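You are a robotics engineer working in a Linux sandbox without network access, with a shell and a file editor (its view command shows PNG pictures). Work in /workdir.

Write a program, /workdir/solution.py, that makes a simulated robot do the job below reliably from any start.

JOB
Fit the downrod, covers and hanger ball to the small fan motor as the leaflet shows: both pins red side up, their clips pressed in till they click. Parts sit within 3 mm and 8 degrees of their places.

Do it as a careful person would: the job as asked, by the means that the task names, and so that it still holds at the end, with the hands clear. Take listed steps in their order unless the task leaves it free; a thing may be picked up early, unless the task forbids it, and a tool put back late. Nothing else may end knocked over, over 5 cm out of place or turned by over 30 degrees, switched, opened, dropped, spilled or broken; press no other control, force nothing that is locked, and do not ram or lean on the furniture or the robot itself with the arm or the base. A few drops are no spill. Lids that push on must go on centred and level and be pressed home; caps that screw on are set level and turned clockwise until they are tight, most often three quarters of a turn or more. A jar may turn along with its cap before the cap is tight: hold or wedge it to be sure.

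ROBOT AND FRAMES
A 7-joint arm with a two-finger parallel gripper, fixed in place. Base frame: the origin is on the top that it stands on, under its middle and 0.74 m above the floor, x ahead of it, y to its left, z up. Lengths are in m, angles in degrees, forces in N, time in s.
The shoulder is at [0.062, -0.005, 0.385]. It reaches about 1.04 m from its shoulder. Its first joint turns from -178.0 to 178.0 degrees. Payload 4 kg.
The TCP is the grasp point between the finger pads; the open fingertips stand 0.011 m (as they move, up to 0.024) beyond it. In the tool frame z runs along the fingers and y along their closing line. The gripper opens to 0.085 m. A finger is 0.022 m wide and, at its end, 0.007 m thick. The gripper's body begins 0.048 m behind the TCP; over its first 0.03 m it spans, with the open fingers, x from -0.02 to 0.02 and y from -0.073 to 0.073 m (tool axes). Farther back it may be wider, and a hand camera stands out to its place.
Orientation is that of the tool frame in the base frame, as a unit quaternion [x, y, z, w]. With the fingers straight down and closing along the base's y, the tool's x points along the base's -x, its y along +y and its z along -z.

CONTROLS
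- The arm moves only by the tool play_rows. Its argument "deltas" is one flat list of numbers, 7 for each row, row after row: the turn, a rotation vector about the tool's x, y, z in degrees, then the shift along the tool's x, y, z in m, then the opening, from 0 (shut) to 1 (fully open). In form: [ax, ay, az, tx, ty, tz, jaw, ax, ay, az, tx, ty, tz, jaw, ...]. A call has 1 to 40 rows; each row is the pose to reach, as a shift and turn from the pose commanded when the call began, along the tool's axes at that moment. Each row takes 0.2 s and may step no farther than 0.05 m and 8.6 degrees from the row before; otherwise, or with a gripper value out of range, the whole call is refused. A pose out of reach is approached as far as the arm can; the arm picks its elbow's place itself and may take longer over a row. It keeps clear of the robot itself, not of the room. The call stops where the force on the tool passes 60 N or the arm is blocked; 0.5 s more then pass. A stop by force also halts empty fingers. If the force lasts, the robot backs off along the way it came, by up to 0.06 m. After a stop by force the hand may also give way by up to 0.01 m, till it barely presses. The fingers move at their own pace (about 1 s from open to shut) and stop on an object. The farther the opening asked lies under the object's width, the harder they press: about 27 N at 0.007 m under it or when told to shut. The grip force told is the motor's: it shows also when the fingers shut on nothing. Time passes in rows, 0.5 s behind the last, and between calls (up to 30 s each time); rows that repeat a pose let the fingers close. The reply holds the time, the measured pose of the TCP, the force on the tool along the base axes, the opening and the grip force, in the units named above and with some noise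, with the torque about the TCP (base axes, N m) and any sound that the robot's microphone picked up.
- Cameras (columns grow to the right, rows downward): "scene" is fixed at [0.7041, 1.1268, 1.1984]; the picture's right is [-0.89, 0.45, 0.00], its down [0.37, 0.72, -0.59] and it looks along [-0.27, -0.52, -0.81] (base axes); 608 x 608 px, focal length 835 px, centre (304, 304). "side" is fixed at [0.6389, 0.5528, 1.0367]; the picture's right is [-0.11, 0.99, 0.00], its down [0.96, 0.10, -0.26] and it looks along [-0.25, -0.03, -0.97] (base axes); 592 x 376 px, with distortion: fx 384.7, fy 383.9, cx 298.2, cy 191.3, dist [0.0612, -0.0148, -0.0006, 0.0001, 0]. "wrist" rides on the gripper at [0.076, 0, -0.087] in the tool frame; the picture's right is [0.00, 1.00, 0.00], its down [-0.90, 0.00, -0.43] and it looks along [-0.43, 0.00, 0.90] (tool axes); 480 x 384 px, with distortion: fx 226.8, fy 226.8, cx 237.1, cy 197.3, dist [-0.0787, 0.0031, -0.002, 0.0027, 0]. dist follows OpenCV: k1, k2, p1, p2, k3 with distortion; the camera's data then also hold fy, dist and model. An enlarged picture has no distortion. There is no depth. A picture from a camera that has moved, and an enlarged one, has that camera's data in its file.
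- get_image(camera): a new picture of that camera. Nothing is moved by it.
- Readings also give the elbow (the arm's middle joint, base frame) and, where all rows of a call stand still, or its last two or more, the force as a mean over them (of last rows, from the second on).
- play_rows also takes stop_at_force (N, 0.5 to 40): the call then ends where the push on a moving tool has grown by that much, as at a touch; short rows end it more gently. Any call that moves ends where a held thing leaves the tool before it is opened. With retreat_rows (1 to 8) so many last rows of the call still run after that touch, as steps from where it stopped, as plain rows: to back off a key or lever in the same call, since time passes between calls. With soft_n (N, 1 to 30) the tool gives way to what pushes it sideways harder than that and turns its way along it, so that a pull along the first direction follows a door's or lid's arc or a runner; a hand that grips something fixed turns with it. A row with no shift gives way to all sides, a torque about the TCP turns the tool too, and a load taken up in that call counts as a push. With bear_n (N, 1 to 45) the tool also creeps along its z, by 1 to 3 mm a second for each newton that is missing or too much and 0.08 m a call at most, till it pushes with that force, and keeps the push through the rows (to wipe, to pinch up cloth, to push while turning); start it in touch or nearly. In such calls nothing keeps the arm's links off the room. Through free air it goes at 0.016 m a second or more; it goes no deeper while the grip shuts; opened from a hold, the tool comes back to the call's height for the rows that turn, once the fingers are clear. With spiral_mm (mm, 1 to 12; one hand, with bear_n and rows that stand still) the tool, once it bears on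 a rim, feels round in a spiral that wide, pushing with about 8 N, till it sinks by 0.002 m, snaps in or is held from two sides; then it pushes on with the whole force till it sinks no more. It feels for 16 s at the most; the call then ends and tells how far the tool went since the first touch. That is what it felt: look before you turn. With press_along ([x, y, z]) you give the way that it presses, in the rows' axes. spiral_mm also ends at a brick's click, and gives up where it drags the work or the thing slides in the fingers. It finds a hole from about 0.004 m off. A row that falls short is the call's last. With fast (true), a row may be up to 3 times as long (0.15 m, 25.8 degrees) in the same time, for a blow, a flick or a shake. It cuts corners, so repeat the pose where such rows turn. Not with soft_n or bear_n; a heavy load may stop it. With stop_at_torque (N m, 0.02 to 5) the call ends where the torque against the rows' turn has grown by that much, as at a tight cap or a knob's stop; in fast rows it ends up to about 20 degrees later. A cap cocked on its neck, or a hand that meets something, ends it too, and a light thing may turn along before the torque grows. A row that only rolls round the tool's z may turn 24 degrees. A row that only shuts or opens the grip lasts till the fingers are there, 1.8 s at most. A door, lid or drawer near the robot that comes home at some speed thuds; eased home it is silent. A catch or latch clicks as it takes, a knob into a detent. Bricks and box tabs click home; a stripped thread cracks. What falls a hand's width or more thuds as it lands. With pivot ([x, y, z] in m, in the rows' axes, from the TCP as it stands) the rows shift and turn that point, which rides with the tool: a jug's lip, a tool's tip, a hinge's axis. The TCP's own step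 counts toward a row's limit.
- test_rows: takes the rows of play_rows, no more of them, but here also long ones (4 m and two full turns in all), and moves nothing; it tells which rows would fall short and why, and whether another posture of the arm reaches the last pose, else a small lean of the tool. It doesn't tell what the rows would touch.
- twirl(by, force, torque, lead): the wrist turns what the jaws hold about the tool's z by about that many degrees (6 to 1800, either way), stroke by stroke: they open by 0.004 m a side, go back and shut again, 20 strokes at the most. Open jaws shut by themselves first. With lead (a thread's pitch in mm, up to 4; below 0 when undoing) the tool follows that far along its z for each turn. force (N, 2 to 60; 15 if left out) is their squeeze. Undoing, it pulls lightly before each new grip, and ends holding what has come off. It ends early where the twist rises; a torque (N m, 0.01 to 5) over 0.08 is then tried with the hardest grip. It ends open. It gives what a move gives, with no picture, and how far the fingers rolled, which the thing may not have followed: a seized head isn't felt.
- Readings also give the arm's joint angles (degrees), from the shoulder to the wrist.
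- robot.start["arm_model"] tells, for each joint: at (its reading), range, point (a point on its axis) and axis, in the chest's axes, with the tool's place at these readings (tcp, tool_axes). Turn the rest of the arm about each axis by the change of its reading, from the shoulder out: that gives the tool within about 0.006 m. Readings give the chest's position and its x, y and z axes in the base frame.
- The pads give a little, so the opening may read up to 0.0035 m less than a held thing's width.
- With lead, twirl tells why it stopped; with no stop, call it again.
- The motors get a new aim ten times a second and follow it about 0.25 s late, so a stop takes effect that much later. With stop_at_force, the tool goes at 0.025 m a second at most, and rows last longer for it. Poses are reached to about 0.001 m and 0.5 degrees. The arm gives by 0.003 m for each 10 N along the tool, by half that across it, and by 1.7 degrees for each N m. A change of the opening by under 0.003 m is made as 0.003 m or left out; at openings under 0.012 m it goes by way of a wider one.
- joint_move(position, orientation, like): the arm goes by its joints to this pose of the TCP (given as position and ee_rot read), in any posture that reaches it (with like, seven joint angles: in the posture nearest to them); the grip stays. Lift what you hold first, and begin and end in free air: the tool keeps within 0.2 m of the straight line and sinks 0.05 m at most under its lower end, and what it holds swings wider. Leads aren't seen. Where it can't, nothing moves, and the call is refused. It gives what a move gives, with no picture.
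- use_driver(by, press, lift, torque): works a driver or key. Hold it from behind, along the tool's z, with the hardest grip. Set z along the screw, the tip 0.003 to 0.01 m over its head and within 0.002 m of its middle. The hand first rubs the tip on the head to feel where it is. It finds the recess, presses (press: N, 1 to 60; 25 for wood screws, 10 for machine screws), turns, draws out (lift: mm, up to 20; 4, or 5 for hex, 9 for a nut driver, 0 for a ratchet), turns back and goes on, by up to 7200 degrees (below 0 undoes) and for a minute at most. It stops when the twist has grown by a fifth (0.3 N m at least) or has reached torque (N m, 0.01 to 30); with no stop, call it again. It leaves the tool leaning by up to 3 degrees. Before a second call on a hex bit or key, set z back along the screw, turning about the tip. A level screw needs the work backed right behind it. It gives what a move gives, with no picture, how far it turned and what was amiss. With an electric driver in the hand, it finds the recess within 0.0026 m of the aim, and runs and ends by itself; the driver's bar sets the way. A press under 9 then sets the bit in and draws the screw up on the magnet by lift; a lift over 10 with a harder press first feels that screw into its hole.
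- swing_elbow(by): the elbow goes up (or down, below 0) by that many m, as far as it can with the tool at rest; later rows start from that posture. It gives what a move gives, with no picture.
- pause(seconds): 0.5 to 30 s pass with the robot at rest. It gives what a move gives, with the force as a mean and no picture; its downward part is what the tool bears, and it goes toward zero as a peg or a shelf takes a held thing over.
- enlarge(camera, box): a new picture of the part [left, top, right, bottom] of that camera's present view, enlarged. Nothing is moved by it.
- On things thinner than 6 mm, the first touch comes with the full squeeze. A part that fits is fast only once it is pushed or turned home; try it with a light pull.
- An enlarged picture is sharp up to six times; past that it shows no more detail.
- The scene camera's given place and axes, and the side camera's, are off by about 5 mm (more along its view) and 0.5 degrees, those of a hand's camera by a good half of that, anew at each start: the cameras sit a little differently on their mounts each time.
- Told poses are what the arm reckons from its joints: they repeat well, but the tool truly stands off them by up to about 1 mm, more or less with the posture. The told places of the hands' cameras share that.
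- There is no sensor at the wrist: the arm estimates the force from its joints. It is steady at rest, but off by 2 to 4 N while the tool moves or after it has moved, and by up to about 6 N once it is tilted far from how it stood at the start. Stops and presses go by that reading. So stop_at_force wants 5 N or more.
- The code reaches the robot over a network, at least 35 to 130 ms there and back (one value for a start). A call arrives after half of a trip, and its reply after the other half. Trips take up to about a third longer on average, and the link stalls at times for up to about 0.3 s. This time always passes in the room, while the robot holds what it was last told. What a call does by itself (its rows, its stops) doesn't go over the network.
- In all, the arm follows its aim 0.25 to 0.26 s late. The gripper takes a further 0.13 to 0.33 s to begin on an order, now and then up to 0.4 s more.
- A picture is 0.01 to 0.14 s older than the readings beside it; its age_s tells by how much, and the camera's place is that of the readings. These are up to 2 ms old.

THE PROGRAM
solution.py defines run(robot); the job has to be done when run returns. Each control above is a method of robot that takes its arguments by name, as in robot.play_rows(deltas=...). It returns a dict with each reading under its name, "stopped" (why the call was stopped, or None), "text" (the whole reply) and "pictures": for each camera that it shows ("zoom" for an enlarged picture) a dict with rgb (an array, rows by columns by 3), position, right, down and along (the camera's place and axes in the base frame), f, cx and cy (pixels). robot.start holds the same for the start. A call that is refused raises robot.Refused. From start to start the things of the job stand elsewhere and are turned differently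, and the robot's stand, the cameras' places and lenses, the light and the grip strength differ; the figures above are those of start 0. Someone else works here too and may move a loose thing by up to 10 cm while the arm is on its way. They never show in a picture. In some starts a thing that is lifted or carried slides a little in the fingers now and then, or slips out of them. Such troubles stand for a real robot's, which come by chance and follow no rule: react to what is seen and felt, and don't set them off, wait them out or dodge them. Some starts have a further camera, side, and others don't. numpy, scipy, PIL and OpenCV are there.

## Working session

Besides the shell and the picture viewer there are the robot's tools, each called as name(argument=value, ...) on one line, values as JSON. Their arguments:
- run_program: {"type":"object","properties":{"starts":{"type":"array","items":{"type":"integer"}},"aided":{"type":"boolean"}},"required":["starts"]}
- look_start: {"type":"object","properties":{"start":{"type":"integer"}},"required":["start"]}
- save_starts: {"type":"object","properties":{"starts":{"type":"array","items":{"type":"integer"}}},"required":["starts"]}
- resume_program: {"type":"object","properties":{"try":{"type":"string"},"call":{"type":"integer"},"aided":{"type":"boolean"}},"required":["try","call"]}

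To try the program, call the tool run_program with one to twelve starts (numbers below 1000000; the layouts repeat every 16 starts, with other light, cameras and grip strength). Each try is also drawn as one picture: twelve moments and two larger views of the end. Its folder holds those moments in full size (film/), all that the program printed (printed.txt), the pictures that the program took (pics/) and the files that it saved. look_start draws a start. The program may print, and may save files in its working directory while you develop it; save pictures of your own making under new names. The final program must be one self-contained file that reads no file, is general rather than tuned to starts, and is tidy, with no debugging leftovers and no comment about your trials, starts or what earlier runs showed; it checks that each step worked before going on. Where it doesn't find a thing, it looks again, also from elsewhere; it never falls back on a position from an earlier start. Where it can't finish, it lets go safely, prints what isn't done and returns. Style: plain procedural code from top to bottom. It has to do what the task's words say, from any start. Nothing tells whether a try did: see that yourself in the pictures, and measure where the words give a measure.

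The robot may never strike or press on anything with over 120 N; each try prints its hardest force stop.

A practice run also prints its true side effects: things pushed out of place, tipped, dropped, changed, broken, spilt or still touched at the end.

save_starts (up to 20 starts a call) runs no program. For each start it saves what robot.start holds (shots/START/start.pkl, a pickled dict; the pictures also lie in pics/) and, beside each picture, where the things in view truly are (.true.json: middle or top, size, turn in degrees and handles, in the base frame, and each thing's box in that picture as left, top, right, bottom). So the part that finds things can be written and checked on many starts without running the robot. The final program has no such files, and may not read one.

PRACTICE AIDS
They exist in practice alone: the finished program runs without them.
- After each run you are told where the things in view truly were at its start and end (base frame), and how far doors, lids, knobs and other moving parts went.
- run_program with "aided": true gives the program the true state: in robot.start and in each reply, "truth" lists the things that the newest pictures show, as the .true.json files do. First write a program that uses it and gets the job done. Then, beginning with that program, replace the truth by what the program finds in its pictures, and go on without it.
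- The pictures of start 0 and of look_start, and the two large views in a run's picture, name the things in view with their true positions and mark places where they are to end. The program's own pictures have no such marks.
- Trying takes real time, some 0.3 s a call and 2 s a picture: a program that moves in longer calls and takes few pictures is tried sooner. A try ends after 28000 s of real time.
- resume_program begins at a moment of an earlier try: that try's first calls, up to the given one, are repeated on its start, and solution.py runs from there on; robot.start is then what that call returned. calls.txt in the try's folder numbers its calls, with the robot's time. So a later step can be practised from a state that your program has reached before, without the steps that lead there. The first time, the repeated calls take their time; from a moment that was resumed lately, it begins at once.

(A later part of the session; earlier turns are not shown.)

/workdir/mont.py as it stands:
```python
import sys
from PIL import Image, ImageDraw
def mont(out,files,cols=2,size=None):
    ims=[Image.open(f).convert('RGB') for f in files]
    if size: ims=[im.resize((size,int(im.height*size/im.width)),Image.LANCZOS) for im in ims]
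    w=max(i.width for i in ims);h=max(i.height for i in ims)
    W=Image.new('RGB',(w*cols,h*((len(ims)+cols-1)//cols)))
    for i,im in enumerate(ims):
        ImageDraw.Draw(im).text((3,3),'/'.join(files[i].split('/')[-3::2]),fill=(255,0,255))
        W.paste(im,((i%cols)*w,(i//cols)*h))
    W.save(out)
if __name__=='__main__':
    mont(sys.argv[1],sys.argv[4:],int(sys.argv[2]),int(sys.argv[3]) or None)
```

```bash
cd /workdir && cat t/mech.py t/trace.py dev.py sv.py t/plan1.py tab.py
```

```text
def load_truth(robot):
    tr = robot.start['truth']; tr = tr['things'] if isinstance(tr, dict) else tr
    rod = [t for t in tr if 'short' in t['name']][0]
    K = shift(rod['centre'][0] * 1000, rod['centre'][1] * 1000, 0) @ turn(Z, rod['yaw'] - 25) @ shift(-175, -65, 0)
    things['motor'] = estimate(K, [1, 1, .4, .05, .05, .3], SHAPES['motor'])
    things['board'] = estimate(K, [1] * 6, SHAPES['board'])
    k = 0
    for t in tr:
        n = t['name'].split()[-1].replace('downrod', 'rod')
        T = shift(np.array(t['centre']) * 1000) @ turn(Z, t['yaw'])
        if n == 'pin':
            k += 1; things['pin %d' % k] = estimate(T @ turn(Y, -t['tilt']) @ shift(16, 0, 0), [1] * 6, SHAPES['pin'])
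        elif n in ('rod', 'cover', 'ring', 'canopy', 'ball'):
            things[n] = estimate(T @ shift(0, 0, -SHAPES[n]['bound'][0][2]), [1] * 6, SHAPES[n])
    for i, (x, y) in enumerate(CLIP_BLOCKS):
        things['clip %d' % (i + 1)] = estimate(K @ shift(x, y - 3.5, 13.2) @ turn(X, 1.0), [1] * 6, SHAPES['clip'])

def calibrate():
    motor = things['motor']; c = carry(kit(), [0, 0, 105]); out = heading(c - rig['arm']['points'][0])
    pairs = []
    for az in (-80, 0, 80):
        T = shift(c + [0, 0, 80]) @ hand_turn(out + az, 0)
        travel(T) if az == -80 else glide(T)
        pairs.append((close_up('wrist', c, 70), motor))
    unknowns = [motor, rig['lens']['wrist']] + [v['drift'] for v, _ in pairs]
    log(fit(pairs, unknowns, 8))
    for w in (50, 14):
        set_jaws(w); v = close_up('wrist', carry(rig['tool'], [6, 0, 0]), max(45, w + 25))
        pairs.append((v, estimate(np.eye(4), [1] * 6, fingers_shape(v['width']), True)))
    log(fit(pairs, unknowns, 2), pose_text(rig['lens']['wrist']['T']), pose_text(inverse(motor['prior']) @ motor['T']))
    glide(shift(0, 0, 80) @ rig['aim'])
    v = close_up('scene', c, 100)
    log(fit([(v, motor)], [rig['lens']['scene']], 20), pose_text(rig['lens']['scene']['T']))
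    things['board']['T'] = motor['T'].copy()

def fetch(name, goals):
    for _ in range(4):
        way, goal, place = plan_taking(name, goals)
        log('way', name, pose_text(way['T']), way['cost'], way['point'], 'relay' if goal is None else '')
        pick(name, way)
        if goal is not None: return goal
        travel(tool_for(name, shift(0, 0, 30) @ place))
        observe(middle_of(name), 80, [name], {name: [1, .3, 1, .5, 2, .5]})
        ap(name, shift(0, 0, 5) @ place)
        ap(name, shift(0, 0, -.5) @ place, pace=1.5, stop_at_force=6)
        let_go(name, back=0); glide(shift(0, 0, 45) @ rig['aim'])
        observe(middle_of(name), 80, [name], {name: [1, 1, 1, 3, 3, 3]})

def ap(name, pose, **k):
    return glide(tool_for(name, pose), **k)

def do_rod():
    seat = kit() @ shift(0, 0, 91)
    fetch('rod', [(0, [seat])])
    travel(tool_for('rod', shift(0, 0, 45) @ seat))
    for h in (36, 35):
        observe(carry(kit(), [0, 0, 135]), 110, ['rod', 'motor'], {'rod': [1, .5, 1, .5, 1, 1]})
        ap('rod', shift(0, 0, h) @ seat, pace=5)
    ap('rod', shift(0, 0, -2) @ seat, pace=1.5, stop_at_force=7)
    observe(carry(kit(), [0, 0, 135]), 110, ['rod', 'motor'], {'rod': [1, .5, 1, .5, 1, 1]})
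    let_go('rod')
    observe(carry(kit(), [0, 0, 180]), 170, ['rod', 'motor'], {'rod': [.3, .3, .5, 1, 1, 1]})

def do_pin(name, host, z):
    seat = lambda: things[host]['T'] @ shift(SLEEVE, 0, z)
    p = middle_of(name); look_from(p, heading(things[name]['T'][:3, 1]) if things[name]['T'][:3, 1] @ p > 0 else heading(-things[name]['T'][:3, 1]), 20, 190)
    observe(p, 70, [name], {name: [2, 2, 2, 3, 3, 3]})
    fetch(name, [(0, [seat(), seat() @ shift(48, 0, 0)])])
    travel(tool_for(name, shift(0, 0, 0) @ seat() @ shift(49, 0, 0)))
    for x in (46, 45):
        observe(carry(seat(), [10, 0, 0]), 90, [name, host], {name: [1, .3, 1, .5, 2, .5], **({host: [1, 1, .5, 1, 1, 2]} if host == 'ball' else {})})
        ap(name, seat() @ shift(x, 0, 0), pace=5)
    ap(name, seat() @ shift(-2, 0, 0), pace=1.5, stop_at_force=8)
    observe(carry(seat(), [0, 0, 0]), 90, [name, host], {name: [1, .3, 1, .5, 2, .5], **({host: [1, 1, .5, 1, 1, 2]} if host == 'ball' else {})})
    let_go(name, 20)
    observe(carry(seat(), [0, 0, 0]), 90, [name, host], {name: [1, .3, .3, 3, .5, .5]})

def do_clip(name, pin, host):
    hole = lambda: things[pin]['T'] @ shift(-PIN_HOLE, 0, 0)
    look_from(hole()[:3, 3], heading(-kit()[:3, 0]), 10, 190)
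    observe(hole()[:3, 3], 60, [pin, host], {pin: [1, .3, .3, 3, .5, .5]})
    p = middle_of(name); look_from(p, heading(-kit()[:3, 0]), 35, 170)
    observe(p, 60, [name], {name: [1, 2, 2, 3, 2, 2]})
    fetch(name, [(0, [hole() @ shift(0, 0, -9), hole() @ shift(0, 0, 8)])])
    travel(tool_for(name, hole() @ shift(-25, 10, 30)))
    observe(middle_of(name), 50, [name], {name: [1, .3, 1, .5, 2, .5]}); checkpoint('clip in hand')
    ap(name, hole() @ shift(0, 0, 8), pace=5)
    for z in (5, 4.5):
        observe(hole()[:3, 3] + [0, 0, 12], 55, [name, pin, host], {name: [1, .3, 1, .5, 2, .5], pin: [.5, .2, .2, 1, .3, .3]})
        ap(name, hole() @ shift(0, 0, z), pace=2)
    observe(hole()[:3, 3] + [0, 0, 12], 55, [name, pin, host], {name: [1, .3, 1, .5, 2, .5], pin: [.5, .2, .2, 1, .3, .3]})
    for z in (0, -3, -6, -9, -12, -15):
        ap(name, hole() @ shift(0, 0, z), pace=.7, stop_at_force=25)
        observe(hole()[:3, 3] + [0, 0, 12], 55, [name, pin, host], {name: [1, .3, 1, .5, 2, .5], pin: [.5, .2, .2, 1, .3, .3]})
        if rig['clicks']: break
    rig['clicks'] = 0
    ap(name, pose_of(name))
    let_go(name, 4.5)
    observe(hole()[:3, 3] + [0, 0, 12], 55, [name, pin, host], {name: [1, 1, 1, 3, 3, 3]})

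def do_sleeve(name, z):
    seat = fetch(name, [(0, [kit() @ turn(Z, a) @ shift(0, 0, h) for h in (z, 255)]) for a in (range(0, 360, 15) if name != 'ball' else [0])])[0]
    top = lambda: carry(things['rod']['T'], [0, 0, 152])
    over = lambda h: shift(top() + [0, 0, h] - seat[:3, 3]) @ seat
    travel(tool_for(name, over(14)))
    for h in (6, 3 if name != 'cover' else -45):
        observe(top() + [0, 0, 15], 130, [name, 'rod'], {name: [1, 1, 1, 1, 1, 1], 'rod': [.2, .2, .2, 1, 1, .5]})
        ap(name, over(h), pace=5)
    observe(middle_of(name), 130, [name, 'rod'], {name: [1, 1, 1, 1, 1, 1], 'rod': [.2, .2, .2, 1, 1, .5]})
    if not ap(name, over(-85 if name == 'cover' else -20), pace=1.5, stop_at_force=7):
        if not ap(name, shift(0, 0, 28) @ seat, pace=4, stop_at_force=7):
            ap(name, shift(0, 0, -5) @ seat, pace=1.5, stop_at_force=7)
    observe(middle_of(name), 130, [name, 'rod'], {name: [1, 1, 1, 1, 1, 1], 'rod': [.2, .2, .2, 1, 1, .5]})
    let_go(name)
    observe(middle_of(name), 130, [name, 'rod'], {name: [1, 1, 1, 1, 1, 1], 'rod': [.2, .2, .2, 1, 1, .5]})

RESUME = ('009_start6', 53)
def run(robot):
    steps = [calibrate, do_rod, lambda: do_pin('pin 2', 'motor', LOWER_HOLE), lambda: do_clip('clip 1', 'pin 2', 'motor')]
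    steps += [lambda n=n, z=z: do_sleeve(n, z) for n, z in (('cover', 80), ('ring', 142), ('canopy', 152), ('ball', 195))]
    steps += [lambda: do_pin('pin 1', 'ball', BALL_HOLE), lambda: do_clip('clip 2', 'pin 1', 'ball')]
    if RESUME: restore(robot, *RESUME)
    else: set_up(Traced(robot)); load_truth(robot); rig['step'] = 0
    things['holders'] = estimate(kit(), [1] * 6, SHAPES['holders'])
    try:
        while rig['step'] < len(steps):
            steps[rig['step']](); rig['step'] += 1; checkpoint(rig['step'])
    except Exception:
        log(traceback.format_exc()); print(traceback.format_exc()[-400:])
    print(time.time() - _t0)


# ======== development tracing
import pickle, time, traceback
np.set_printoptions(precision=1, suppress=True, linewidth=200)
_log = [None]; _n = [0]; _t0 = time.time()
def log(*a):
    if _log[0] is None: _log[0] = open('log.txt', 'a', buffering=1)
    print(*a, file=_log[0])
def pose_text(T):
    return '%s %s' % (np.round(T[:3, 3], 1), np.round(Rotation.from_matrix(T[:3, :3]).as_euler('ZYX', degrees=True), 1))
def in_kit(T):
    return inverse(kit()) @ T if 'motor' in things else T
class Traced:
    def __init__(s, robot): s.r = robot; s.start = robot.start; s.Refused = robot.Refused; s.n = 0
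    def __getattr__(s, name):
        def call(**k):
            extra = {a: b for a, b in k.items() if a not in ('deltas', 'position', 'orientation', 'like')}
            try: r = getattr(s.r, name)(**k)
            except s.Refused as e:
                log('  REFUSED', name, e, np.round(k.get('like', 0))); raise
            s.n += 1
            if 'position' in r:
                T = shift(1000 * np.array(r['position'])); T[:3, :3] = Rotation.from_quat(r['ee_rot']).as_matrix()
                known = ('stopped', 'text', 't', 'position', 'ee_rot', 'force', 'wrist_torque', 'width', 'grasp_force', 'joint angles', 'elbow', "joints allow a turn about the tool's z of", 'chest position', 'chest axes', 'truth', 'pictures')
                log(' #%d' % s.n, name[:5], extra or '', 't', r['t'], pose_text(in_kit(T)), 'F', in_kit(np.eye(4))[:3, :3] @ r['force'], 'w', round(r['width'] * 1000, 1), r['stopped'] or '', {a: b for a, b in r.items() if a not in known} or '', np.round(r['joint angles']).astype(int) if name == 'joint_move' else '')
            else: log(' #%d' % s.n, name, k.get('camera', r['text']))
            if 'truth' in r: rig['truth'] = r['truth']
            return r
        return call
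_make_view = make_view
def make_view(picture, camera):
    v = _make_view(picture, camera); _n[0] += 1; v['id'] = _n[0]
    with open('view%03d.pkl' % _n[0], 'wb') as f:
        pickle.dump(dict(picture={k: (cv2.imencode('.png', np.asarray(x).astype(np.uint8))[1] if k == 'rgb' else x) for k, x in picture.items()}, camera=camera, joints=rig['joints'], arm=rig['arm'], tool=rig['tool'], width=rig['width'], mount=rig['mount'], drift=rig['drift'], call=getattr(rig['robot'], 'n', 0),
                         lens={k: l['T'] for k, l in rig['lens'].items()}, things={k: (t['T'], t['held']) for k, t in things.items()}, truth=rig.get('truth')), f)
    log('   view', _n[0], camera)
    return v

def checkpoint(label):
    n = rig['robot'].n
    state = dict(rig={k: v for k, v in rig.items() if k != 'robot' and not isinstance(k, tuple)}, things={k: {a: b for a, b in t.items() if a != 'shape'} for k, t in things.items()}, n=n, view=_n[0])
    pickle.dump(state, open('state%03d.pkl' % n, 'wb')); log('==== checkpoint', label, 'call', n)
def restore(robot, run, n):
    state = pickle.load(open('/workdir/runs/%s/state%03d.pkl' % (run, n), 'rb'))
    rig.clear(); things.clear(); rig.update(state['rig'], robot=Traced(robot)); rig['robot'].n = state['n']; _n[0] = state['view']
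    for k, t in state['things'].items(): things[k] = dict(t, shape=SHAPES[k.split()[0]])
    log('restored', run, n, 'off by', np.array(robot.start['position']) * 1000 - rig['tool'][:3, 3] if 'position' in robot.start else '')
import json,numpy as np,cv2
from PIL import Image
def load(path):
    c=json.load(open(path[:-4]+'.json')); c={k:(np.array(v) if isinstance(v,list) else v) for k,v in c.items()}
    c['rgb']=np.array(Image.open(path).convert('RGB')); return c
def pr(c,P):
    d=np.array(P)-c['position']; z=d@c['along']
    return np.stack([c['f']*(d@c['right'])/z+c['cx']-.5,c['f']*(d@c['down'])/z+c['cy']-.5],-1)
def rect(c,O,ex,ey,xr,yr,res=0.1,grid=5,shift=(0,0)):
    """rectified picture on a plane, mm grid"""
    xs=np.arange(xr[0],xr[1],res); ys=np.arange(yr[1],yr[0],-res)
    X,Y=np.meshgrid(xs,ys); P=np.array(O)+(X[...,None]*np.array(ex)+Y[...,None]*np.array(ey))/1000
    uv=(pr(c,P)+shift).astype(np.float32); im=cv2.remap(c['rgb'],uv[...,0],uv[...,1],cv2.INTER_CUBIC)
    ov=im.copy()
    for x in range(int(np.ceil(xr[0]/grid))*grid,int(xr[1]),grid):
        u=int(round((x-xr[0])/res)); cv2.line(ov,(u,0),(u,len(ys)),(0,255,255),1); 
    for y in range(int(np.ceil(yr[0]/grid))*grid,int(yr[1]),grid):
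        v=int(round((yr[1]-y)/res)); cv2.line(ov,(0,v),(len(xs),v),(0,255,255),1)
    im=cv2.addWeighted(im,.75,ov,.25,0)
    for x in range(int(np.ceil(xr[0]/grid))*grid,int(xr[1]),grid): cv2.putText(im,str(x),(int((x-xr[0])/res)+1,10),0,.35,(255,0,255))
    for y in range(int(np.ceil(yr[0]/grid))*grid,int(yr[1]),grid): cv2.putText(im,str(y),(0,int((yr[1]-y)/res)-1),0,.35,(255,0,255))
    return im
def tile(ims,cols,out):
    h=max(i.shape[0] for i in ims);w=max(i.shape[1] for i in ims)
    W=np.zeros((h*((len(ims)+cols-1)//cols),w*cols,3),np.uint8)
    for k,i in enumerate(ims): W[(k//cols)*h:(k//cols)*h+i.shape[0],(k%cols)*w:(k%cols)*w+i.shape[1]]=i
    Image.fromarray(W).save(out)
import pickle,core
from core import *
np.set_printoptions(precision=2,suppress=True,linewidth=200)
def lenses(): return dict(wrist=estimate(np.eye(4),[3,3,4,.3,.3,.3]),scene=estimate(np.eye(4),[5,5,10,.5,.5,.5]))
def view(run,n,lens=None):
    d=pickle.load(open(f'runs/{run}/view{n:03d}.pkl','rb')); p=d['picture']; p['rgb']=cv2.imdecode(p['rgb'],1)
    if lens is None:
        lens=lenses()
        for k in lens: lens[k]['T']=d['lens'][k]
    if 'arm' not in rig: set_up(types.SimpleNamespace(start=pickle.load(open('shots/0/start.pkl','rb'))))
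    if 'arm' in d: rig['arm']=d['arm']
    rig['joints']=d['joints'] if 'joints' in d else (postures(d['tool'],np.zeros(7)) or [np.zeros(7)])[0]
    rig.update(tool=d['tool'],width=d['width'],mount=d['mount'],lens=lens,drift=d.get('drift',np.eye(4)))
    v=make_view(p,d['camera']); v.update(id=n,things=d['things'],truth=d['truth'],call=d['call'],reading=d['tool']); return v
def draw(v,bodies=(),scale=1,others=(),text='',crop=None):
    im=cv2.resize(v['rgb'],None,fx=scale,fy=scale,interpolation=cv2.INTER_CUBIC if scale>1 else cv2.INTER_AREA)
    for b in bodies:
        P,T=outline(v,b,[o for o in others if o is not b])
        for u in (project(v,carry(placed(b,v),P))+.5)*scale-.5: im[min(int(round(u[1])),im.shape[0]-1),min(int(round(u[0])),im.shape[1]-1)]=(255,0,255)
    if crop: im=np.ascontiguousarray(im[int(crop[1]*scale):int(crop[3]*scale),int(crop[0]*scale):int(crop[2]*scale)])
    cv2.putText(im,f"{v.get('id','')} {text}",(2,12),0,.45,(0,255,255)); return im
def pt(T): return '%s %s'%(np.round(T[:3,3],2),np.round(Rotation.from_matrix(T[:3,:3]).as_euler('ZYX',degrees=True),2))
from scipy.spatial import cKDTree
from scipy.optimize import least_squares
def refine(pairs,unknowns,par,rebuild,reaches=(6,4,3,2),others=(),psig=2.0):
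    """joint fit of poses and shape parameters; rebuild(par) resets the bodies' shapes"""
    keys=list(par); p00=np.array([par[k] for k in keys],float)
    for reach in reaches:
        rebuild(par); obs=[]; pairs=[(v,b) for v,b in pairs if len(outline(v,b,[o for o in others if o is not b])[0])>3]
        for v,b in pairs:
            P,T=outline(v,b,[o for o in others if o is not b]); px,n=pixels_and_normals(v,b,P,T); o,c=nearest_edges(v,px,n,reach)
            obs.append((P,T,px+o[:,None]*n,n,np.sqrt(c)))
        T0=[u['T'].copy() for u in unknowns]; last=[None]
        def res(x):
            if last[0] is None or np.any(last[0]!=x[:len(keys)]):
                par.update(zip(keys,x)); rebuild(par); last[0]=x[:len(keys)].copy()
            out=[(x[:len(keys)]-p00)/psig]
            for i,u in enumerate(unknowns):
                d=x[len(keys)+6*i:][:6]; u['T']=T0[i]@shift(d[:3])@turn(d[3:]); E=inverse(u['prior'])@u['T']; out.append(np.r_[E[:3,3],turn_vector(E)]/u['spread'])
            for (v,b),(P,T,t,n,c) in zip(pairs,obs):
                Q,U=edges_from(b['shape'],carry(inverse(placed(b,v)),eye_pose(v)[:3,3]))
                j=cKDTree(np.c_[Q,3*U]).query(np.c_[P,3*T])[1]
                Q=Q[j]+U[j]*np.sum((P-Q[j])*U[j],1)[:,None]
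                r=np.sum((project(v,carry(placed(b,v),Q))-t)*n,1); s=0.4*reach
                out.append(c*r/np.sqrt(1+(r/s)**2))
            return np.concatenate(out)
        x=np.r_[[par[k] for k in keys],np.zeros(6*len(unknowns))]
        for it in range(3):
            r=res(x); J=np.array([(res(x+0.004*e)-r)/0.004 for e in np.eye(len(x))]).T
            d=np.linalg.lstsq(J,-r,rcond=None)[0]
            x=min((x+a*d for a in (0,.1,.3,.6,1)),key=lambda y:np.sum(res(y)**2))
        res(x)
    print({k:round(float(v),2) for k,v in par.items()},np.array([support(v,b,others) for v,b in pairs]))

import types,glob
def truth_of(n):
    tr={}
    for f in sorted(glob.glob(f'shots/{n}/pics/*.true.json')):
        for t in json.load(open(f))['things']: tr[(t['name'],tuple(t['centre']))]=t
    return list(tr.values())
def true_things(tr):
    out={}
    rod=[t for t in tr if 'short' in t['name']][0]
    K=shift(rod['centre'][0]*1000,rod['centre'][1]*1000,0)@turn(Z,rod['yaw']-25)@shift(-175,-65,0)
    for n in ('motor','board','holders'): out[n]=estimate(K,[1,1,.4,.05,.05,.3],SHAPES[n])
    k=0
    for t in tr:
        n=t['name'].split()[-1].replace('downrod','rod'); T=shift(np.array(t['centre'])*1000)@turn(Z,t['yaw'])
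        if n=='pin':
            k+=1; R=turn(Y,-t['tilt']) if t['tilt']<60 else turn(Y,-5)@turn(X,90)
            out['pin %d'%k]=estimate(T@R@shift(16,0,0),[1]*6,SHAPES['pin'])
        elif n in ('rod','cover','ring','canopy','ball'):
            if t['tilt']>2: T=shift(T[:3,3])@turn(K[:3,0],t['tilt'])
            out[n]=estimate(T@shift(0,0,-SHAPES[n]['bound'][0][2]),[1]*6,SHAPES[n])
    for i,(x,y) in enumerate(CLIP_BLOCKS): out['clip %d'%(i+1)]=estimate(K@shift(x,y-3.5,13.2)@turn(X,1.),[1]*6,SHAPES['clip'])
    return out
def world(n):
    st=pickle.load(open(f'shots/{n}/start.pkl','rb')); set_up(types.SimpleNamespace(start=st)); things.update(true_things(truth_of(n))); return st
# sv.py run cols width ids... : montage of saved views -> v/a.png
import sys
from dev import *
run,cols,w=sys.argv[1],int(sys.argv[2]),int(sys.argv[3])
ims=[]
for n in sys.argv[4:]:
    v=view(run,int(n)); ims.append(draw(v,scale=min(w/v['rgb'].shape[1],0.8*w/v['rgb'].shape[0])))
tile(ims,cols,'v/a.png')
from dev import *
import sys,time
def show(name,goals):
    t=time.time(); keep=things[name]['T'].copy(); out=[]
    try:
        for _ in range(4):
            way,goal,place=plan_taking(name,goals)
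            T=inverse(kit())@things[name]['T']@way['onto']
            out.append('c%.0f tilt%.0f'%(way['cost'],angle_between(T[:3,2],-Z))+(' %s'%way['point'][1:] if 'clip' in name else '')+(' skew' if apart(way['T'],way['onto'])[1]>1 else '')+('' if place is None else ' ->%s'%np.round((inverse(kit())@place)[:2,3])))
            if place is None: break
            things[name]['T']=place
        g=goal[0]; out.append('goal yaw %.0f'%heading((inverse(kit())@g)[:3,0]))
    except Trouble as e: out.append('FAIL'); g=goals[0][1][0]
    print('  ',name,out,'%.1fs'%(time.time()-t)); things[name]['T']=keep; return g
for n in map(int,sys.argv[1:]):
    world(n); print(n); K=kit()
    things['rod']['T']=show('rod',[(0,[K@shift(0,0,91),K@shift(0,0,130)])])
    lower=lambda h,z:[(c,[h@turn(Z,a)@shift(16,0,z),h@turn(Z,a)@shift(64,0,z)]) for a,c in ((0,0),(180,500))]+[(200,[h@shift(30,0,z),h@shift(64,0,z)])]
    for p in ('pin 2','pin 1'): g=show(p,lower(K,107))
    things['pin 1']['T']=g=K@shift(16,0,107)
    things['clip 1']['T']=show('clip 1',[(0,[g@shift(-PIN_HOLE,0,-9),g@shift(-PIN_HOLE,0,8)])])
    for nm,z in (('cover',80),('ring',142),('canopy',152)):
        things[nm]['T']=show(nm,[(0,[K@turn(Z,a)@shift(0,0,z),K@turn(Z,a)@shift(0,0,255)]) for a in range(0,360,15)])
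    things['ball']['T']=B=show('ball',[(c,[K@turn(Z,a)@shift(0,0,195),K@turn(Z,a)@shift(0,0,255)]) for a,c in ((0,0),(180,500))])
    things['pin 2']['T']=g=show('pin 2',lower(B,32))
    show('clip 2',[(0,[g@shift(-PIN_HOLE,0,-9),g@shift(-PIN_HOLE,0,8)])])
import json,pickle,glob,numpy as np,sys
for s in map(int,sys.argv[1:]):
    st=pickle.load(open(f'shots/{s}/start.pkl','rb'))
    T={}
    for f in glob.glob(f'shots/{s}/pics/*.true.json'):
        for t in json.load(open(f))['things']:
            T[(t['name'],tuple(t['centre']))]=t
    b=[t for t in T.values() if 'motor' in t['name']]
    if not b: print('==',s,'no truth',[k for k in T]); continue
    b=b[0]
    a=np.radians(b['yaw']);R=np.array([[np.cos(a),np.sin(a)],[-np.sin(a),np.cos(a)]])
    L=lambda p:np.round(R@(np.array(p[:2])-b['centre'][:2])*1000).astype(int).tolist()
    print('==',s,'motor',b['centre'][:2],b['yaw'],'base',L([0,0]),'tcp',L(st['position']),st['position'][2],'cam',L(st['pictures']['scene']['position']),st['pictures']['scene']['position'][2],len(st['pictures']),st['joint angles'])
    print('    ',' | '.join('%s %s %d/%d'%(T[k]['name'].split()[-1],L(T[k]['centre']),(T[k]['yaw']-b['yaw']+180)%360-180,T[k]['tilt']) for k in sorted(T) if not any(n in T[k]['name'] for n in ('motor','board'))))
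```

View /workdir/start0/pics/000_scene.png

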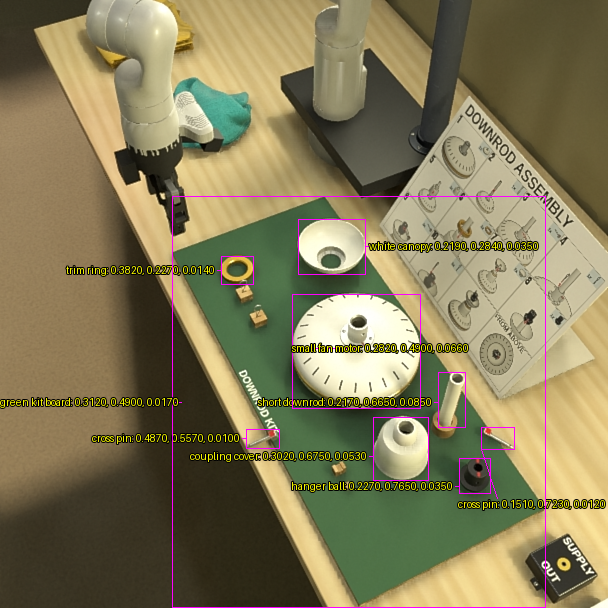

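```bash
cd /workdir && ls runs && head -c 9000 runs/009_start6/log.txt
```

```text
002_start11
004_start1
005_start1
006_start0
007_start0
007_start2
008_start6
009_start6
010_start6
 #1 joint  t 11.7 [  0.1  -0.3 185.3] [-111.    0. -180.] F [ 0.7  0.6 -1. ] w 85.3   [ 15  36   1 101  -1  43 -79]
 #2 pause {'seconds': 0.6} t 12.9 [  0.2  -0.2 185.4] [-110.9    0.  -180. ] F [ 0.8  0.5 -1. ] w 85.3  {'mean force': [0.14, 0.85, -1.11]} 
 #3 enlarge wrist
   view 1 wrist
 #4 play_  t 16.0 [  0.4  -0.1 184.9] [-31.2  -0.1 179.9] F [1.8 0.  1.2] w 85.3   
 #5 pause {'seconds': 0.6} t 17.2 [  0.3  -0.3 184.9] [-31.2  -0.1 179.9] F [ 2.2 -0.1  0.7] w 85.3  {'mean force': [1.55, 1.65, 0.73]} 
 #6 enlarge wrist
   view 2 wrist
 #7 play_  t 20.3 [ -0.4   0.4 185.4] [ 49.1   0.  179.8] F [ 1.1 -1.9 -0.6] w 85.3   
 #8 pause {'seconds': 0.6} t 21.5 [ -0.2   0.4 185.3] [ 48.9   0.  179.8] F [ 1.2 -1.6 -0.5] w 85.3  {'mean force': [1.99, -0.45, -0.49]} 
 #9 enlarge wrist
   view 3 wrist
[0.9385000426462292, 0.9716554438626869, 0.964938496708591]
 #10 play_  t 23.3 [ -0.3   0.2 185.3] [ 48.9   0.1 179.8] F [ 0.9 -1.8 -0.6] w 50.4  {'mean force': [2.04, -0.42, -0.47]} 
 #11 pause {'seconds': 0.6} t 24.5 [ -0.3   0.2 185.3] [ 48.9   0.1 179.8] F [ 1.3 -1.8 -0.6] w 50.4  {'mean force': [2.05, -0.46, -0.48]} 
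 #12 enlarge wrist
   view 4 wrist
 #13 play_  t 26.0 [ -0.3   0.2 185.3] [ 48.9   0.1 179.8] F [ 1.1 -1.9 -0.6] w 14.4  {'mean force': [2.06, -0.52, -0.51]} 
 #14 pause {'seconds': 0.6} t 27.2 [ -0.3   0.2 185.3] [ 48.9   0.1 179.8] F [ 1.2 -1.9 -0.5] w 14.4  {'mean force': [2.08, -0.52, -0.53]} 
 #15 enlarge wrist
   view 5 wrist
[0.9394615192059367, 0.9688568368690572, 0.9618472979711444, 0.9749288178545957, 0.9948484363373115] [ 1.1  0.4 -4.7] [-0.1 -0.3  0.2] [ 0.4 -0.1  0.4] [-0.  -0.   0.1]
 #16 play_  t 29.1 [ -0.5   0.8 265.1] [ 48.9   0.1 179.8] F [ 2.8  0.4 -1.5] w 14.4   
 #17 pause {'seconds': 0.6} t 30.3 [ -0.3   0.9 264.6] [ 48.9   0.1 179.8] F [ 2.7  0.1 -1.4] w 14.4  {'mean force': [1.83, 2.09, -1.43]} 
 #18 enlarge scene
   view 6 scene
[0.9371992907579744] [-13.9   2.   -6.9] [ 1.2  1.3 -0.3]
==== checkpoint 1 call 18
way rod 69 [  0.    0.  148.5] [  0.   0. 180.] 0.0
 #19 play_  t 33.5 [ -0.3   0.9 264.6] [ 48.9   0.1 179.8] F [ 2.8  0.1 -1.4] w 40.4  {'mean force': [1.83, 2.07, -1.42]} 
 #20 joint  t 36.5 [174.5  65.6 201.6] [ 25.1   0.3 180. ] F [1.3 0.8 1.1] w 40.4   [28 50  0 68  0 62 42]
 #21 pause {'seconds': 0.6} t 37.7 [174.5  65.6 202.1] [ 25.1   0.1 179.9] F [ 1.7 -0.1  0.4] w 40.4  {'mean force': [1.34, 0.98, 0.48]} 
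 #22 enlarge wrist
   view 7 wrist
 #23 enlarge scene
   view 8 scene
observe ['rod'] [1.  0.9] drift [-0.7  0.4  0.7] [-0.  -0.1 -0. ]
     rod change [ 0.6 -0.3  0.3] [0.1 0.1 0.1] now [175.2  65.2   8.7] [25.2  0.1  0. ]
 #24 play_  t 39.3 [176.3  65.5 172.9] [  25.1    0.1 -180. ] F [0.5 0.5 1.2] w 40.4   
 #25 play_ {'stop_at_force': 8} t 41.1 [176.4  65.6 158.2] [ 25.1   0.1 179.9] F [ 0.2 -1.3  0.6] w 40.4   
 #26 play_  t 42.5 [176.4  65.6 158. ] [ 25.1   0.1 179.9] F [ 0.1 -1.4  0.6] w 20.4  {'mean force': [0.99, -0.78, 0.55]} 
 #27 pause {'seconds': 0.6} t 43.7 [176.4  65.6 158. ] [  25.1    0.1 -180. ] F [ 0.1 -1.3  0.7] w 20.4  {'mean force': [0.91, -0.76, 0.54]} 
 #28 enlarge wrist
   view 9 wrist
 #29 enlarge scene
   view 10 scene
observe ['rod'] [0.9 0.9] drift [-0.7  0.5  0.6] [-0.  -0.1 -0.1]
     rod change [ 0.4  0.6 -0.1] [ 0.  -0.1  0.3] now [175.3  65.2   8.8] [25.2  0.   0.4]
 #30 play_  t 45.9 [175.9  65.9 203.6] [ 25.1   0.1 179.9] F [ 1.2 -0.1 -2.5] w 20.4   
 #31 pause {'seconds': 0.6} t 47.0 [175.6  66.  203.1] [ 25.1   0.1 179.9] F [ 0.6  0.5 -2. ] w 20.4  {'mean force': [0.06, 0.79, -2.0]} 
 #32 enlarge wrist
   view 11 wrist
 #33 enlarge scene
   view 12 scene
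observe ['rod'] [0.9 0.9] drift [-0.9  0.5  0.4] [-0.  -0.1 -0.1]
     rod change [ 0.7 -0.2 -0.2] [-0.2 -0.3 -0.1] now [175.4  65.3  53.8] [24.9 -0.3  0.3]
 #34 play_  t 49.7 [175.4  66.4 339.5] [  25.1    0.1 -180. ] F [ 1.7 -0.6 -1.2] w 20.4   
 #35 joint  t 52.0 [  1.4   0.6 339.7] [  0.1   0.5 179.5] F [ 2.   0.4 -2.8] w 20.4   [14 24  0 88  1 68 30]
 #36 play_  t 53.2 [  0.9   0.3 285.1] [  0.2   0.5 179.5] F [ 3.4  1.3 -0.5] w 20.4   
 #37 pause {'seconds': 0.6} t 54.4 [  0.9   0.3 285.6] [  0.2   0.5 179.5] F [ 3.3  1.3 -0.5] w 20.4  {'mean force': [1.5, 3.34, -0.52]} 
 #38 enlarge wrist
   view 13 wrist
 #39 enlarge scene
   view 14 scene
observe ['rod', 'motor'] [0.9 0.9 1.  0.9] drift [-1.5  0.6  0.3] [ 0.  -0.1 -0. ]
     rod change [ 0.  -0.3 -1.1] [-0.3  0.1 -0.1] now [ -0.7  -1.  135.4] [-0.4  0.1 -0.1]
 #40 play_  t 55.9 [  1.2   0.3 277. ] [  0.7   0.4 179.6] F [ 1.6 -1.2  0.5] w 20.4   
 #41 pause {'seconds': 0.6} t 57.1 [  1.2   0.3 277.5] [  0.7   0.5 179.5] F [ 1.7 -1.3  0.7] w 20.4  {'mean force': [2.0, 0.24, 0.58]} 
 #42 enlarge wrist
   view 15 wrist
 #43 enlarge scene
   view 16 scene
observe ['rod', 'motor'] [0.9 0.9 1.  0.9] drift [-1.2  0.4  0.6] [ 0.1 -0.1 -0. ]
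     rod change [ 0.  -0.   0.1] [-0.  0. -0.] now [ -0.6  -1.1 127.1] [ 0.   0.2 -0.1]
 #44 play_  t 58.5 [  1.2   0.3 276.9] [  0.7   0.5 179.5] F [ 1.8 -1.2  1.4] w 20.4   
 #45 play_ {'stop_at_force': 7} t 64.1 [  1.4   0.6 241.2] [  0.6   0.4 179.6] F [-0.9  0.8  5.3] w 20.4   
 #46 pause {'seconds': 0.6} t 65.3 [  1.4   0.6 241.2] [  0.6   0.4 179.6] F [-0.6  0.9  5.3] w 20.4  {'mean force': [-1.15, 0.06, 5.42]} 
 #47 enlarge wrist
   view 17 wrist
 #48 enlarge scene
   view 18 scene
observe ['rod', 'motor'] [0.8 0.9 1.  0.9] drift [-1.1  0.3  0.5] [ 0.1 -0.2 -0.1]
     rod change [-0.  0.  0.] [-0.1 -0.1  0. ] now [-0.2 -0.7 91.1] [-0.1  0.1 -0.1]
 #49 play_  t 68.1 [  1.4   0.6 241.2] [  0.6   0.4 179.6] F [-0.4  0.9  2.9] w 40.0  {'mean force': [-0.89, 0.29, 2.99]} 
 #50 play_  t 69.5 [  1.1   0.8 279.8] [  0.7   0.3 179.7] F [ 0.6  0.8 -1.2] w 40.0   
 #51 pause {'seconds': 0.6} t 70.7 [  0.9   1.  279.3] [  0.7   0.4 179.6] F [ 0.7  1.  -1.3] w 40.0  {'mean force': [-0.16, 1.03, -1.38]} 
 #52 enlarge wrist
   view 19 wrist
 #53 enlarge scene
   view 20 scene
observe ['rod', 'motor'] [0.9 0.8 1.  0.9] drift [-1.1  0.2  0.7] [ 0.1 -0.2 -0.1]
     rod change [ 0.   0.  -0.2] [-0.  -0.1  0.1] now [-0.1 -0.6 90.9] [-0.1 -0.  -0. ]
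==== checkpoint 2 call 53
 #54 play_  t 73.0 [  1.    0.9 339.5] [  0.6   0.3 179.6] F [ 2.4 -1.6 -1.6] w 40.0   
 #55 joint  t 78.4 [  -8.5 -171.1  339.6] [-116.8   20.2 -179.7] F [2.  1.8 1.5] w 40.0   [-11  45   1  54 -18  91 -59]
 #56 play_  t 81.0 [  -8.7 -171.6   92.6] [-116.9   20.2  179.8] F [ 2.3 -0.4 -0.7] w 40.0   
 #57 pause {'seconds': 0.6} t 82.1 [  -8.8 -171.4   92.1] [-116.9   20.1  179.9] F [ 0.4  0.5 -0.4] w 40.0  {'mean force': [-0.17, 0.52, -0.32]} 
 #58 enlarge wrist
   view 21 wrist
 #59 enlarge scene
   view 22 scene
observe ['pin 2'] [0.8 0.9] drift [-0.1  0.1 -0.3] [ 0.1 -0.  -0. ]
     pin 2 change [0.7 1.  0.6] [-0.5  0.5 -1.8] now [  -8.1 -134.1   16.1] [152.5  -5.5  -1.7]
Traceback (most recent call last):
  File "solution.py", line 1109, in run
    steps[rig['step']](); rig['step'] += 1; checkpoint(rig['step'])
    ~~~~~~~~~~~~~~~~~~^^
  File "solution.py", line 1102, in <lambda>
    steps = [calibrate, do_rod, lambda: do_pin('pin 2', 'motor', LOWER_HOLE), lambda: do_clip('clip 1', 'pin 2', 'motor')]
                                        ~~~~~~^^^^^^^^^^^^^^^^^^^^^^^^^^^^^^
  File "solution.py", line 1044, in do_pin
    pick(name, choose(name, [seat(), seat() @ shift(48, 0, 0)]))
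               ~~~~~~^^^^^^^^^^^^^^^^^^^^^^^^^^^^^^^^^^^^^^^^^^
  File "solution.py", line 1022, in choose
    log('way', name, len(ways), pose_text(way['T']), way['cost'])
                                          ~~~^^^^^
TypeError: 'NoneType' object is not subscriptable
```

```bash
cd /workdir && python3 tab.py 0 1 2 3 4 5 6 7 8 9 10 11 12 13 14 15
```

```text
== 0 motor [0.282, 0.49] 90.0 base [-490, 282] tcp [-206, -221] 0.2937 cam [637, -422] 1.1984 3 [24.8, 35.6, -13.4, 79.0, 8.4, 66.5, 141.0]
     cover [185, -20] -88/0 | pin [233, 131] -143/14 | pin [67, -205] 81/19 | ball [275, 55] -30/0 | downrod [175, 65] 25/0 | ring [-263, -100] 122/0 | canopy [-206, 63] 113/0
== 1 motor [0.44, -0.232] 0.0 base [-440, 232] tcp [34, -32] 0.3411 cam [-626, -441] 0.6523 3 [-16.6, 28.7, 25.6, 82.9, -12.7, 71.3, -136.8]
     cover [347, -131] -99/0 | pin [12, -157] 156/6 | pin [292, -25] 51/6 | leaflet [14, 278] 5/0 | ball [275, 55] -30/0 | downrod [175, 65] 25/0 | clip [-205, -112] 0/2 | clip [-145, -112] 0/2 | ring [-160, -173] 96/0 | canopy [-235, 35] 0/0
== 2 motor [0.56, -0.118] 180.0 base [560, -118] tcp [122, 204] 0.3178 cam [-716, -632] 1.0451 3 [-36.1, 29.4, 7.1, 83.9, -3.8, 66.9, -136.3]
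     cover [193, -122] 73/0 | pin [338, 39] 100/6 | pin [-69, -155] 81/6 | leaflet [-30, 273] -2/0 | ball [275, 55] -30/0 | downrod [175, 65] 25/0 | clip [-144, -112] 0/2 | clip [-204, -112] 0/2 | ring [-324, -174] -167/0 | canopy [-222, 81] 95/0
== 3 no truth [('short downrod', (0.553, 0.317, 0.085)), ('cross pin', (0.66, 0.051, 0.005)), ('coupling cover', (0.785, 0.234, 0.053)), ('trim ring', (0.538, -0.064, 0.013)), ('white canopy', (0.306, -0.032, 0.035)), ('hanger ball', (0.631, 0.381, 0.035)), ('cross pin', (0.68, 0.349, 0.014)), ('spring clip', (0.41, -0.076, 0.034)), ('spring clip', (0.452, -0.034, 0.034))]
== 4 motor [0.51, 0.183] 45.0 base [-490, 231] tcp [17, 33] 0.2795 cam [505, -343] 0.9288 3 [6.0, 35.3, -33.3, 88.0, 21.0, 62.9, 135.8]
     cover [199, -177] 143/0 | pin [332, 116] -90/8 | pin [87, -187] 113/11 | leaflet [-6, 284] 4/0 | ball [275, 54] -30/0 | downrod [175, 64] 25/0 | clip [-204, -112] 0/2 | ring [-155, -200] -130/14 | canopy [-315, -64] 90/0
== 5 motor [0.511, 0.112] 45.0 base [-441, 282] tcp [-71, -116] 0.2825 cam [892, -449] 1.0302 3 [-38.5, 48.3, -68.1, 88.4, 45.9, 74.9, 144.7]
     cover [349, -94] -37/0 | pin [221, 111] -12/6 | pin [165, -194] -35/90 | leaflet [25, 276] 4/0 | ball [274, 55] -30/0 | downrod [175, 66] 25/0 | clip [-205, -112] 0/2 | ring [-401, -6] 9/0 | canopy [-231, 64] 146/0
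== 6 motor [0.511, 0.112] 45.0 base [-441, 282] tcp [26, 241] 0.3473 cam [684, -444] 0.6199 3 [38.5, 19.4, -8.9, 94.4, 3.2, 66.5, 131.9]
     cover [321, -64] 36/0 | pin [6, -141] 153/6 | pin [180, 21] 6/6 | leaflet [19, 285] 8/0 | ball [274, 55] -30/0 | downrod [174, 65] 25/0 | clip [-205, -112] 0/2 | clip [-145, -111] 0/2 | ring [-214, -180] -131/0 | canopy [-235, 7] -42/0
== 7 motor [0.282, 0.44] 90.0 base [-440, 282] tcp [-120, -156] 0.345 cam [806, -589] 1.0165 3 [33.4, 28.8, -10.9, 80.3, 5.5, 71.5, 135.3]
     cover [331, -188] 38/10 | pin [148, 4] 164/6 | pin [209, -87] -122/6 | ball [275, 55] -30/0 | downrod [175, 65] 25/0 | ring [-99, -199] -105/14 | canopy [-343, -36] 130/0
== 8 no truth [('short downrod', (0.588, 0.352, 0.085)), ('cross pin', (0.858, 0.34, 0.013)), ('coupling cover', (0.714, 0.211, 0.053)), ('trim ring', (0.344, -0.121, 0.014)), ('white canopy', (0.329, 0.07, 0.035)), ('hanger ball', (0.666, 0.416, 0.035)), ('cross pin', (0.814, 0.232, 0.016)), ('spring clip', (0.445, -0.041, 0.034))]
== 9 motor [0.511, 0.182] 45.0 base [-490, 233] tcp [32, 84] 0.3598 cam [-617, -272] 0.7143 3 [20.1, 28.6, -19.9, 79.2, 9.8, 73.9, 139.6]
     cover [340, -104] 21/0 | pin [-112, -175] -76/0 | pin [-23, -180] 178/6 | leaflet [13, 283] -11/0 | ball [275, 56] -30/0 | downrod [175, 66] 25/0 | clip [-204, -111] 0/2 | clip [-145, -111] 0/2 | ring [-192, -175] -33/0 | canopy [-199, 45] -80/0
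== 10 motor [0.546, 0.218] 45.0 base [-540, 232] tcp [-205, -196] 0.3753 cam [985, -548] 0.771 3 [22.1, 30.5, 49.9, 80.7, -23.3, 79.3, -151.8]
     cover [298, -156] -49/0 | pin [-66, -141] 155/6 | pin [124, -194] -131/9 | ball [274, 55] -30/0 | downrod [175, 65] 25/0 | clip [-205, -112] 0/2 | clip [-144, -112] 0/2 | ring [-158, -179] 97/0 | canopy [-235, 35] 0/0
== 11 motor [0.282, 0.44] 90.0 base [-440, 282] tcp [-40, 55] 0.3748 cam [388, -563] 0.8453 3 [63.5, 18.9, -5.2, 89.6, 1.8, 71.6, 111.0]
     cover [333, -101] -178/0 | pin [-20, -168] 89/6 | pin [96, -185] -113/14 | leaflet [24, 284] -7/0 | ball [275, 55] -30/0 | downrod [175, 65] 25/0 | clip [-204, -112] 0/2 | clip [-144, -112] 0/2 | ring [-118, -186] -104/0 | canopy [-202, 7] 128/0
== 12 motor [0.479, 0.313] -135.0 base [560, -117] tcp [101, 133] 0.325 cam [-613, -383] 0.6481 3 [-11.5, 33.5, -48.6, 88.2, 26.2, 70.2, 138.7]
     cover [129, -168] -89/0 | pin [212, 106] 100/6 | pin [-56, -135] -4/6 | leaflet [24, 270] 5/0 | ball [275, 56] -30/0 | downrod [175, 66] 25/0 | clip [-145, -111] 0/2 | clip [-204, -111] 0/2 | ring [15, -196] 153/16 | canopy [-193, 60] -177/0
== 13 motor [0.51, 0.183] 45.0 base [-490, 231] tcp [-68, -112] 0.3212 cam [583, -344] 0.8042 3 [-25.0, 38.8, -55.4, 84.7, 32.5, 73.5, 146.4]
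     cover [314, -115] 10/0 | pin [189, 4] 56/6 | pin [32, -163] -94/6 | ball [275, 54] -30/0 | downrod [175, 64] 25/0 | clip [-204, -112] 0/2 | clip [-145, -112] 0/2 | ring [-80, -159] 80/0 | canopy [-195, 40] 178/0
== 14 motor [0.44, -0.282] 0.0 base [-440, 282] tcp [66, 134] 0.3272 cam [438, -478] 0.7966 3 [10.0, 29.9, 44.6, 89.3, -21.9, 69.8, -141.7]
     cover [297, -103] -76/0 | pin [76, -133] -2/6 | pin [263, -194] 137/19 | leaflet [29, 271] -3/0 | ball [275, 55] -30/0 | downrod [175, 65] 25/0 | clip [-205, -112] 0/2 | clip [-145, -112] 0/2 | ring [-206, -178] -5/0 | canopy [-206, 43] 98/0
== 15 motor [0.282, 0.44] 90.0 base [-440, 282] tcp [29, 163] 0.3799 cam [850, -598] 0.906 3 [79.1, 24.0, -5.5, 80.9, 2.3, 75.2, 95.3]
     cover [-5, -173] 12/0 | pin [257, -108] -88/6 | pin [251, -197] 65/19 | leaflet [35, 262] 3/0 | ball [275, 55] -30/0 | downrod [175, 65] 25/0 | clip [-204, -112] 0/2 | clip [-144, -112] 0/2 | ring [-218, 45] 20/0 | canopy [-352, 4] -1/0
```

```bash
cd /workdir && rm -f v/a.png && python3 mont.py v/a.png 3 480 shots/1/pics/000_wrist.png shots/4/pics/000_wrist.png shots/9/pics/000_wrist.png shots/12/pics/000_wrist.png shots/13/pics/000_wrist.png shots/15/pics/000_wrist.png && ls v/a.png
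```

```text
v/a.png
```

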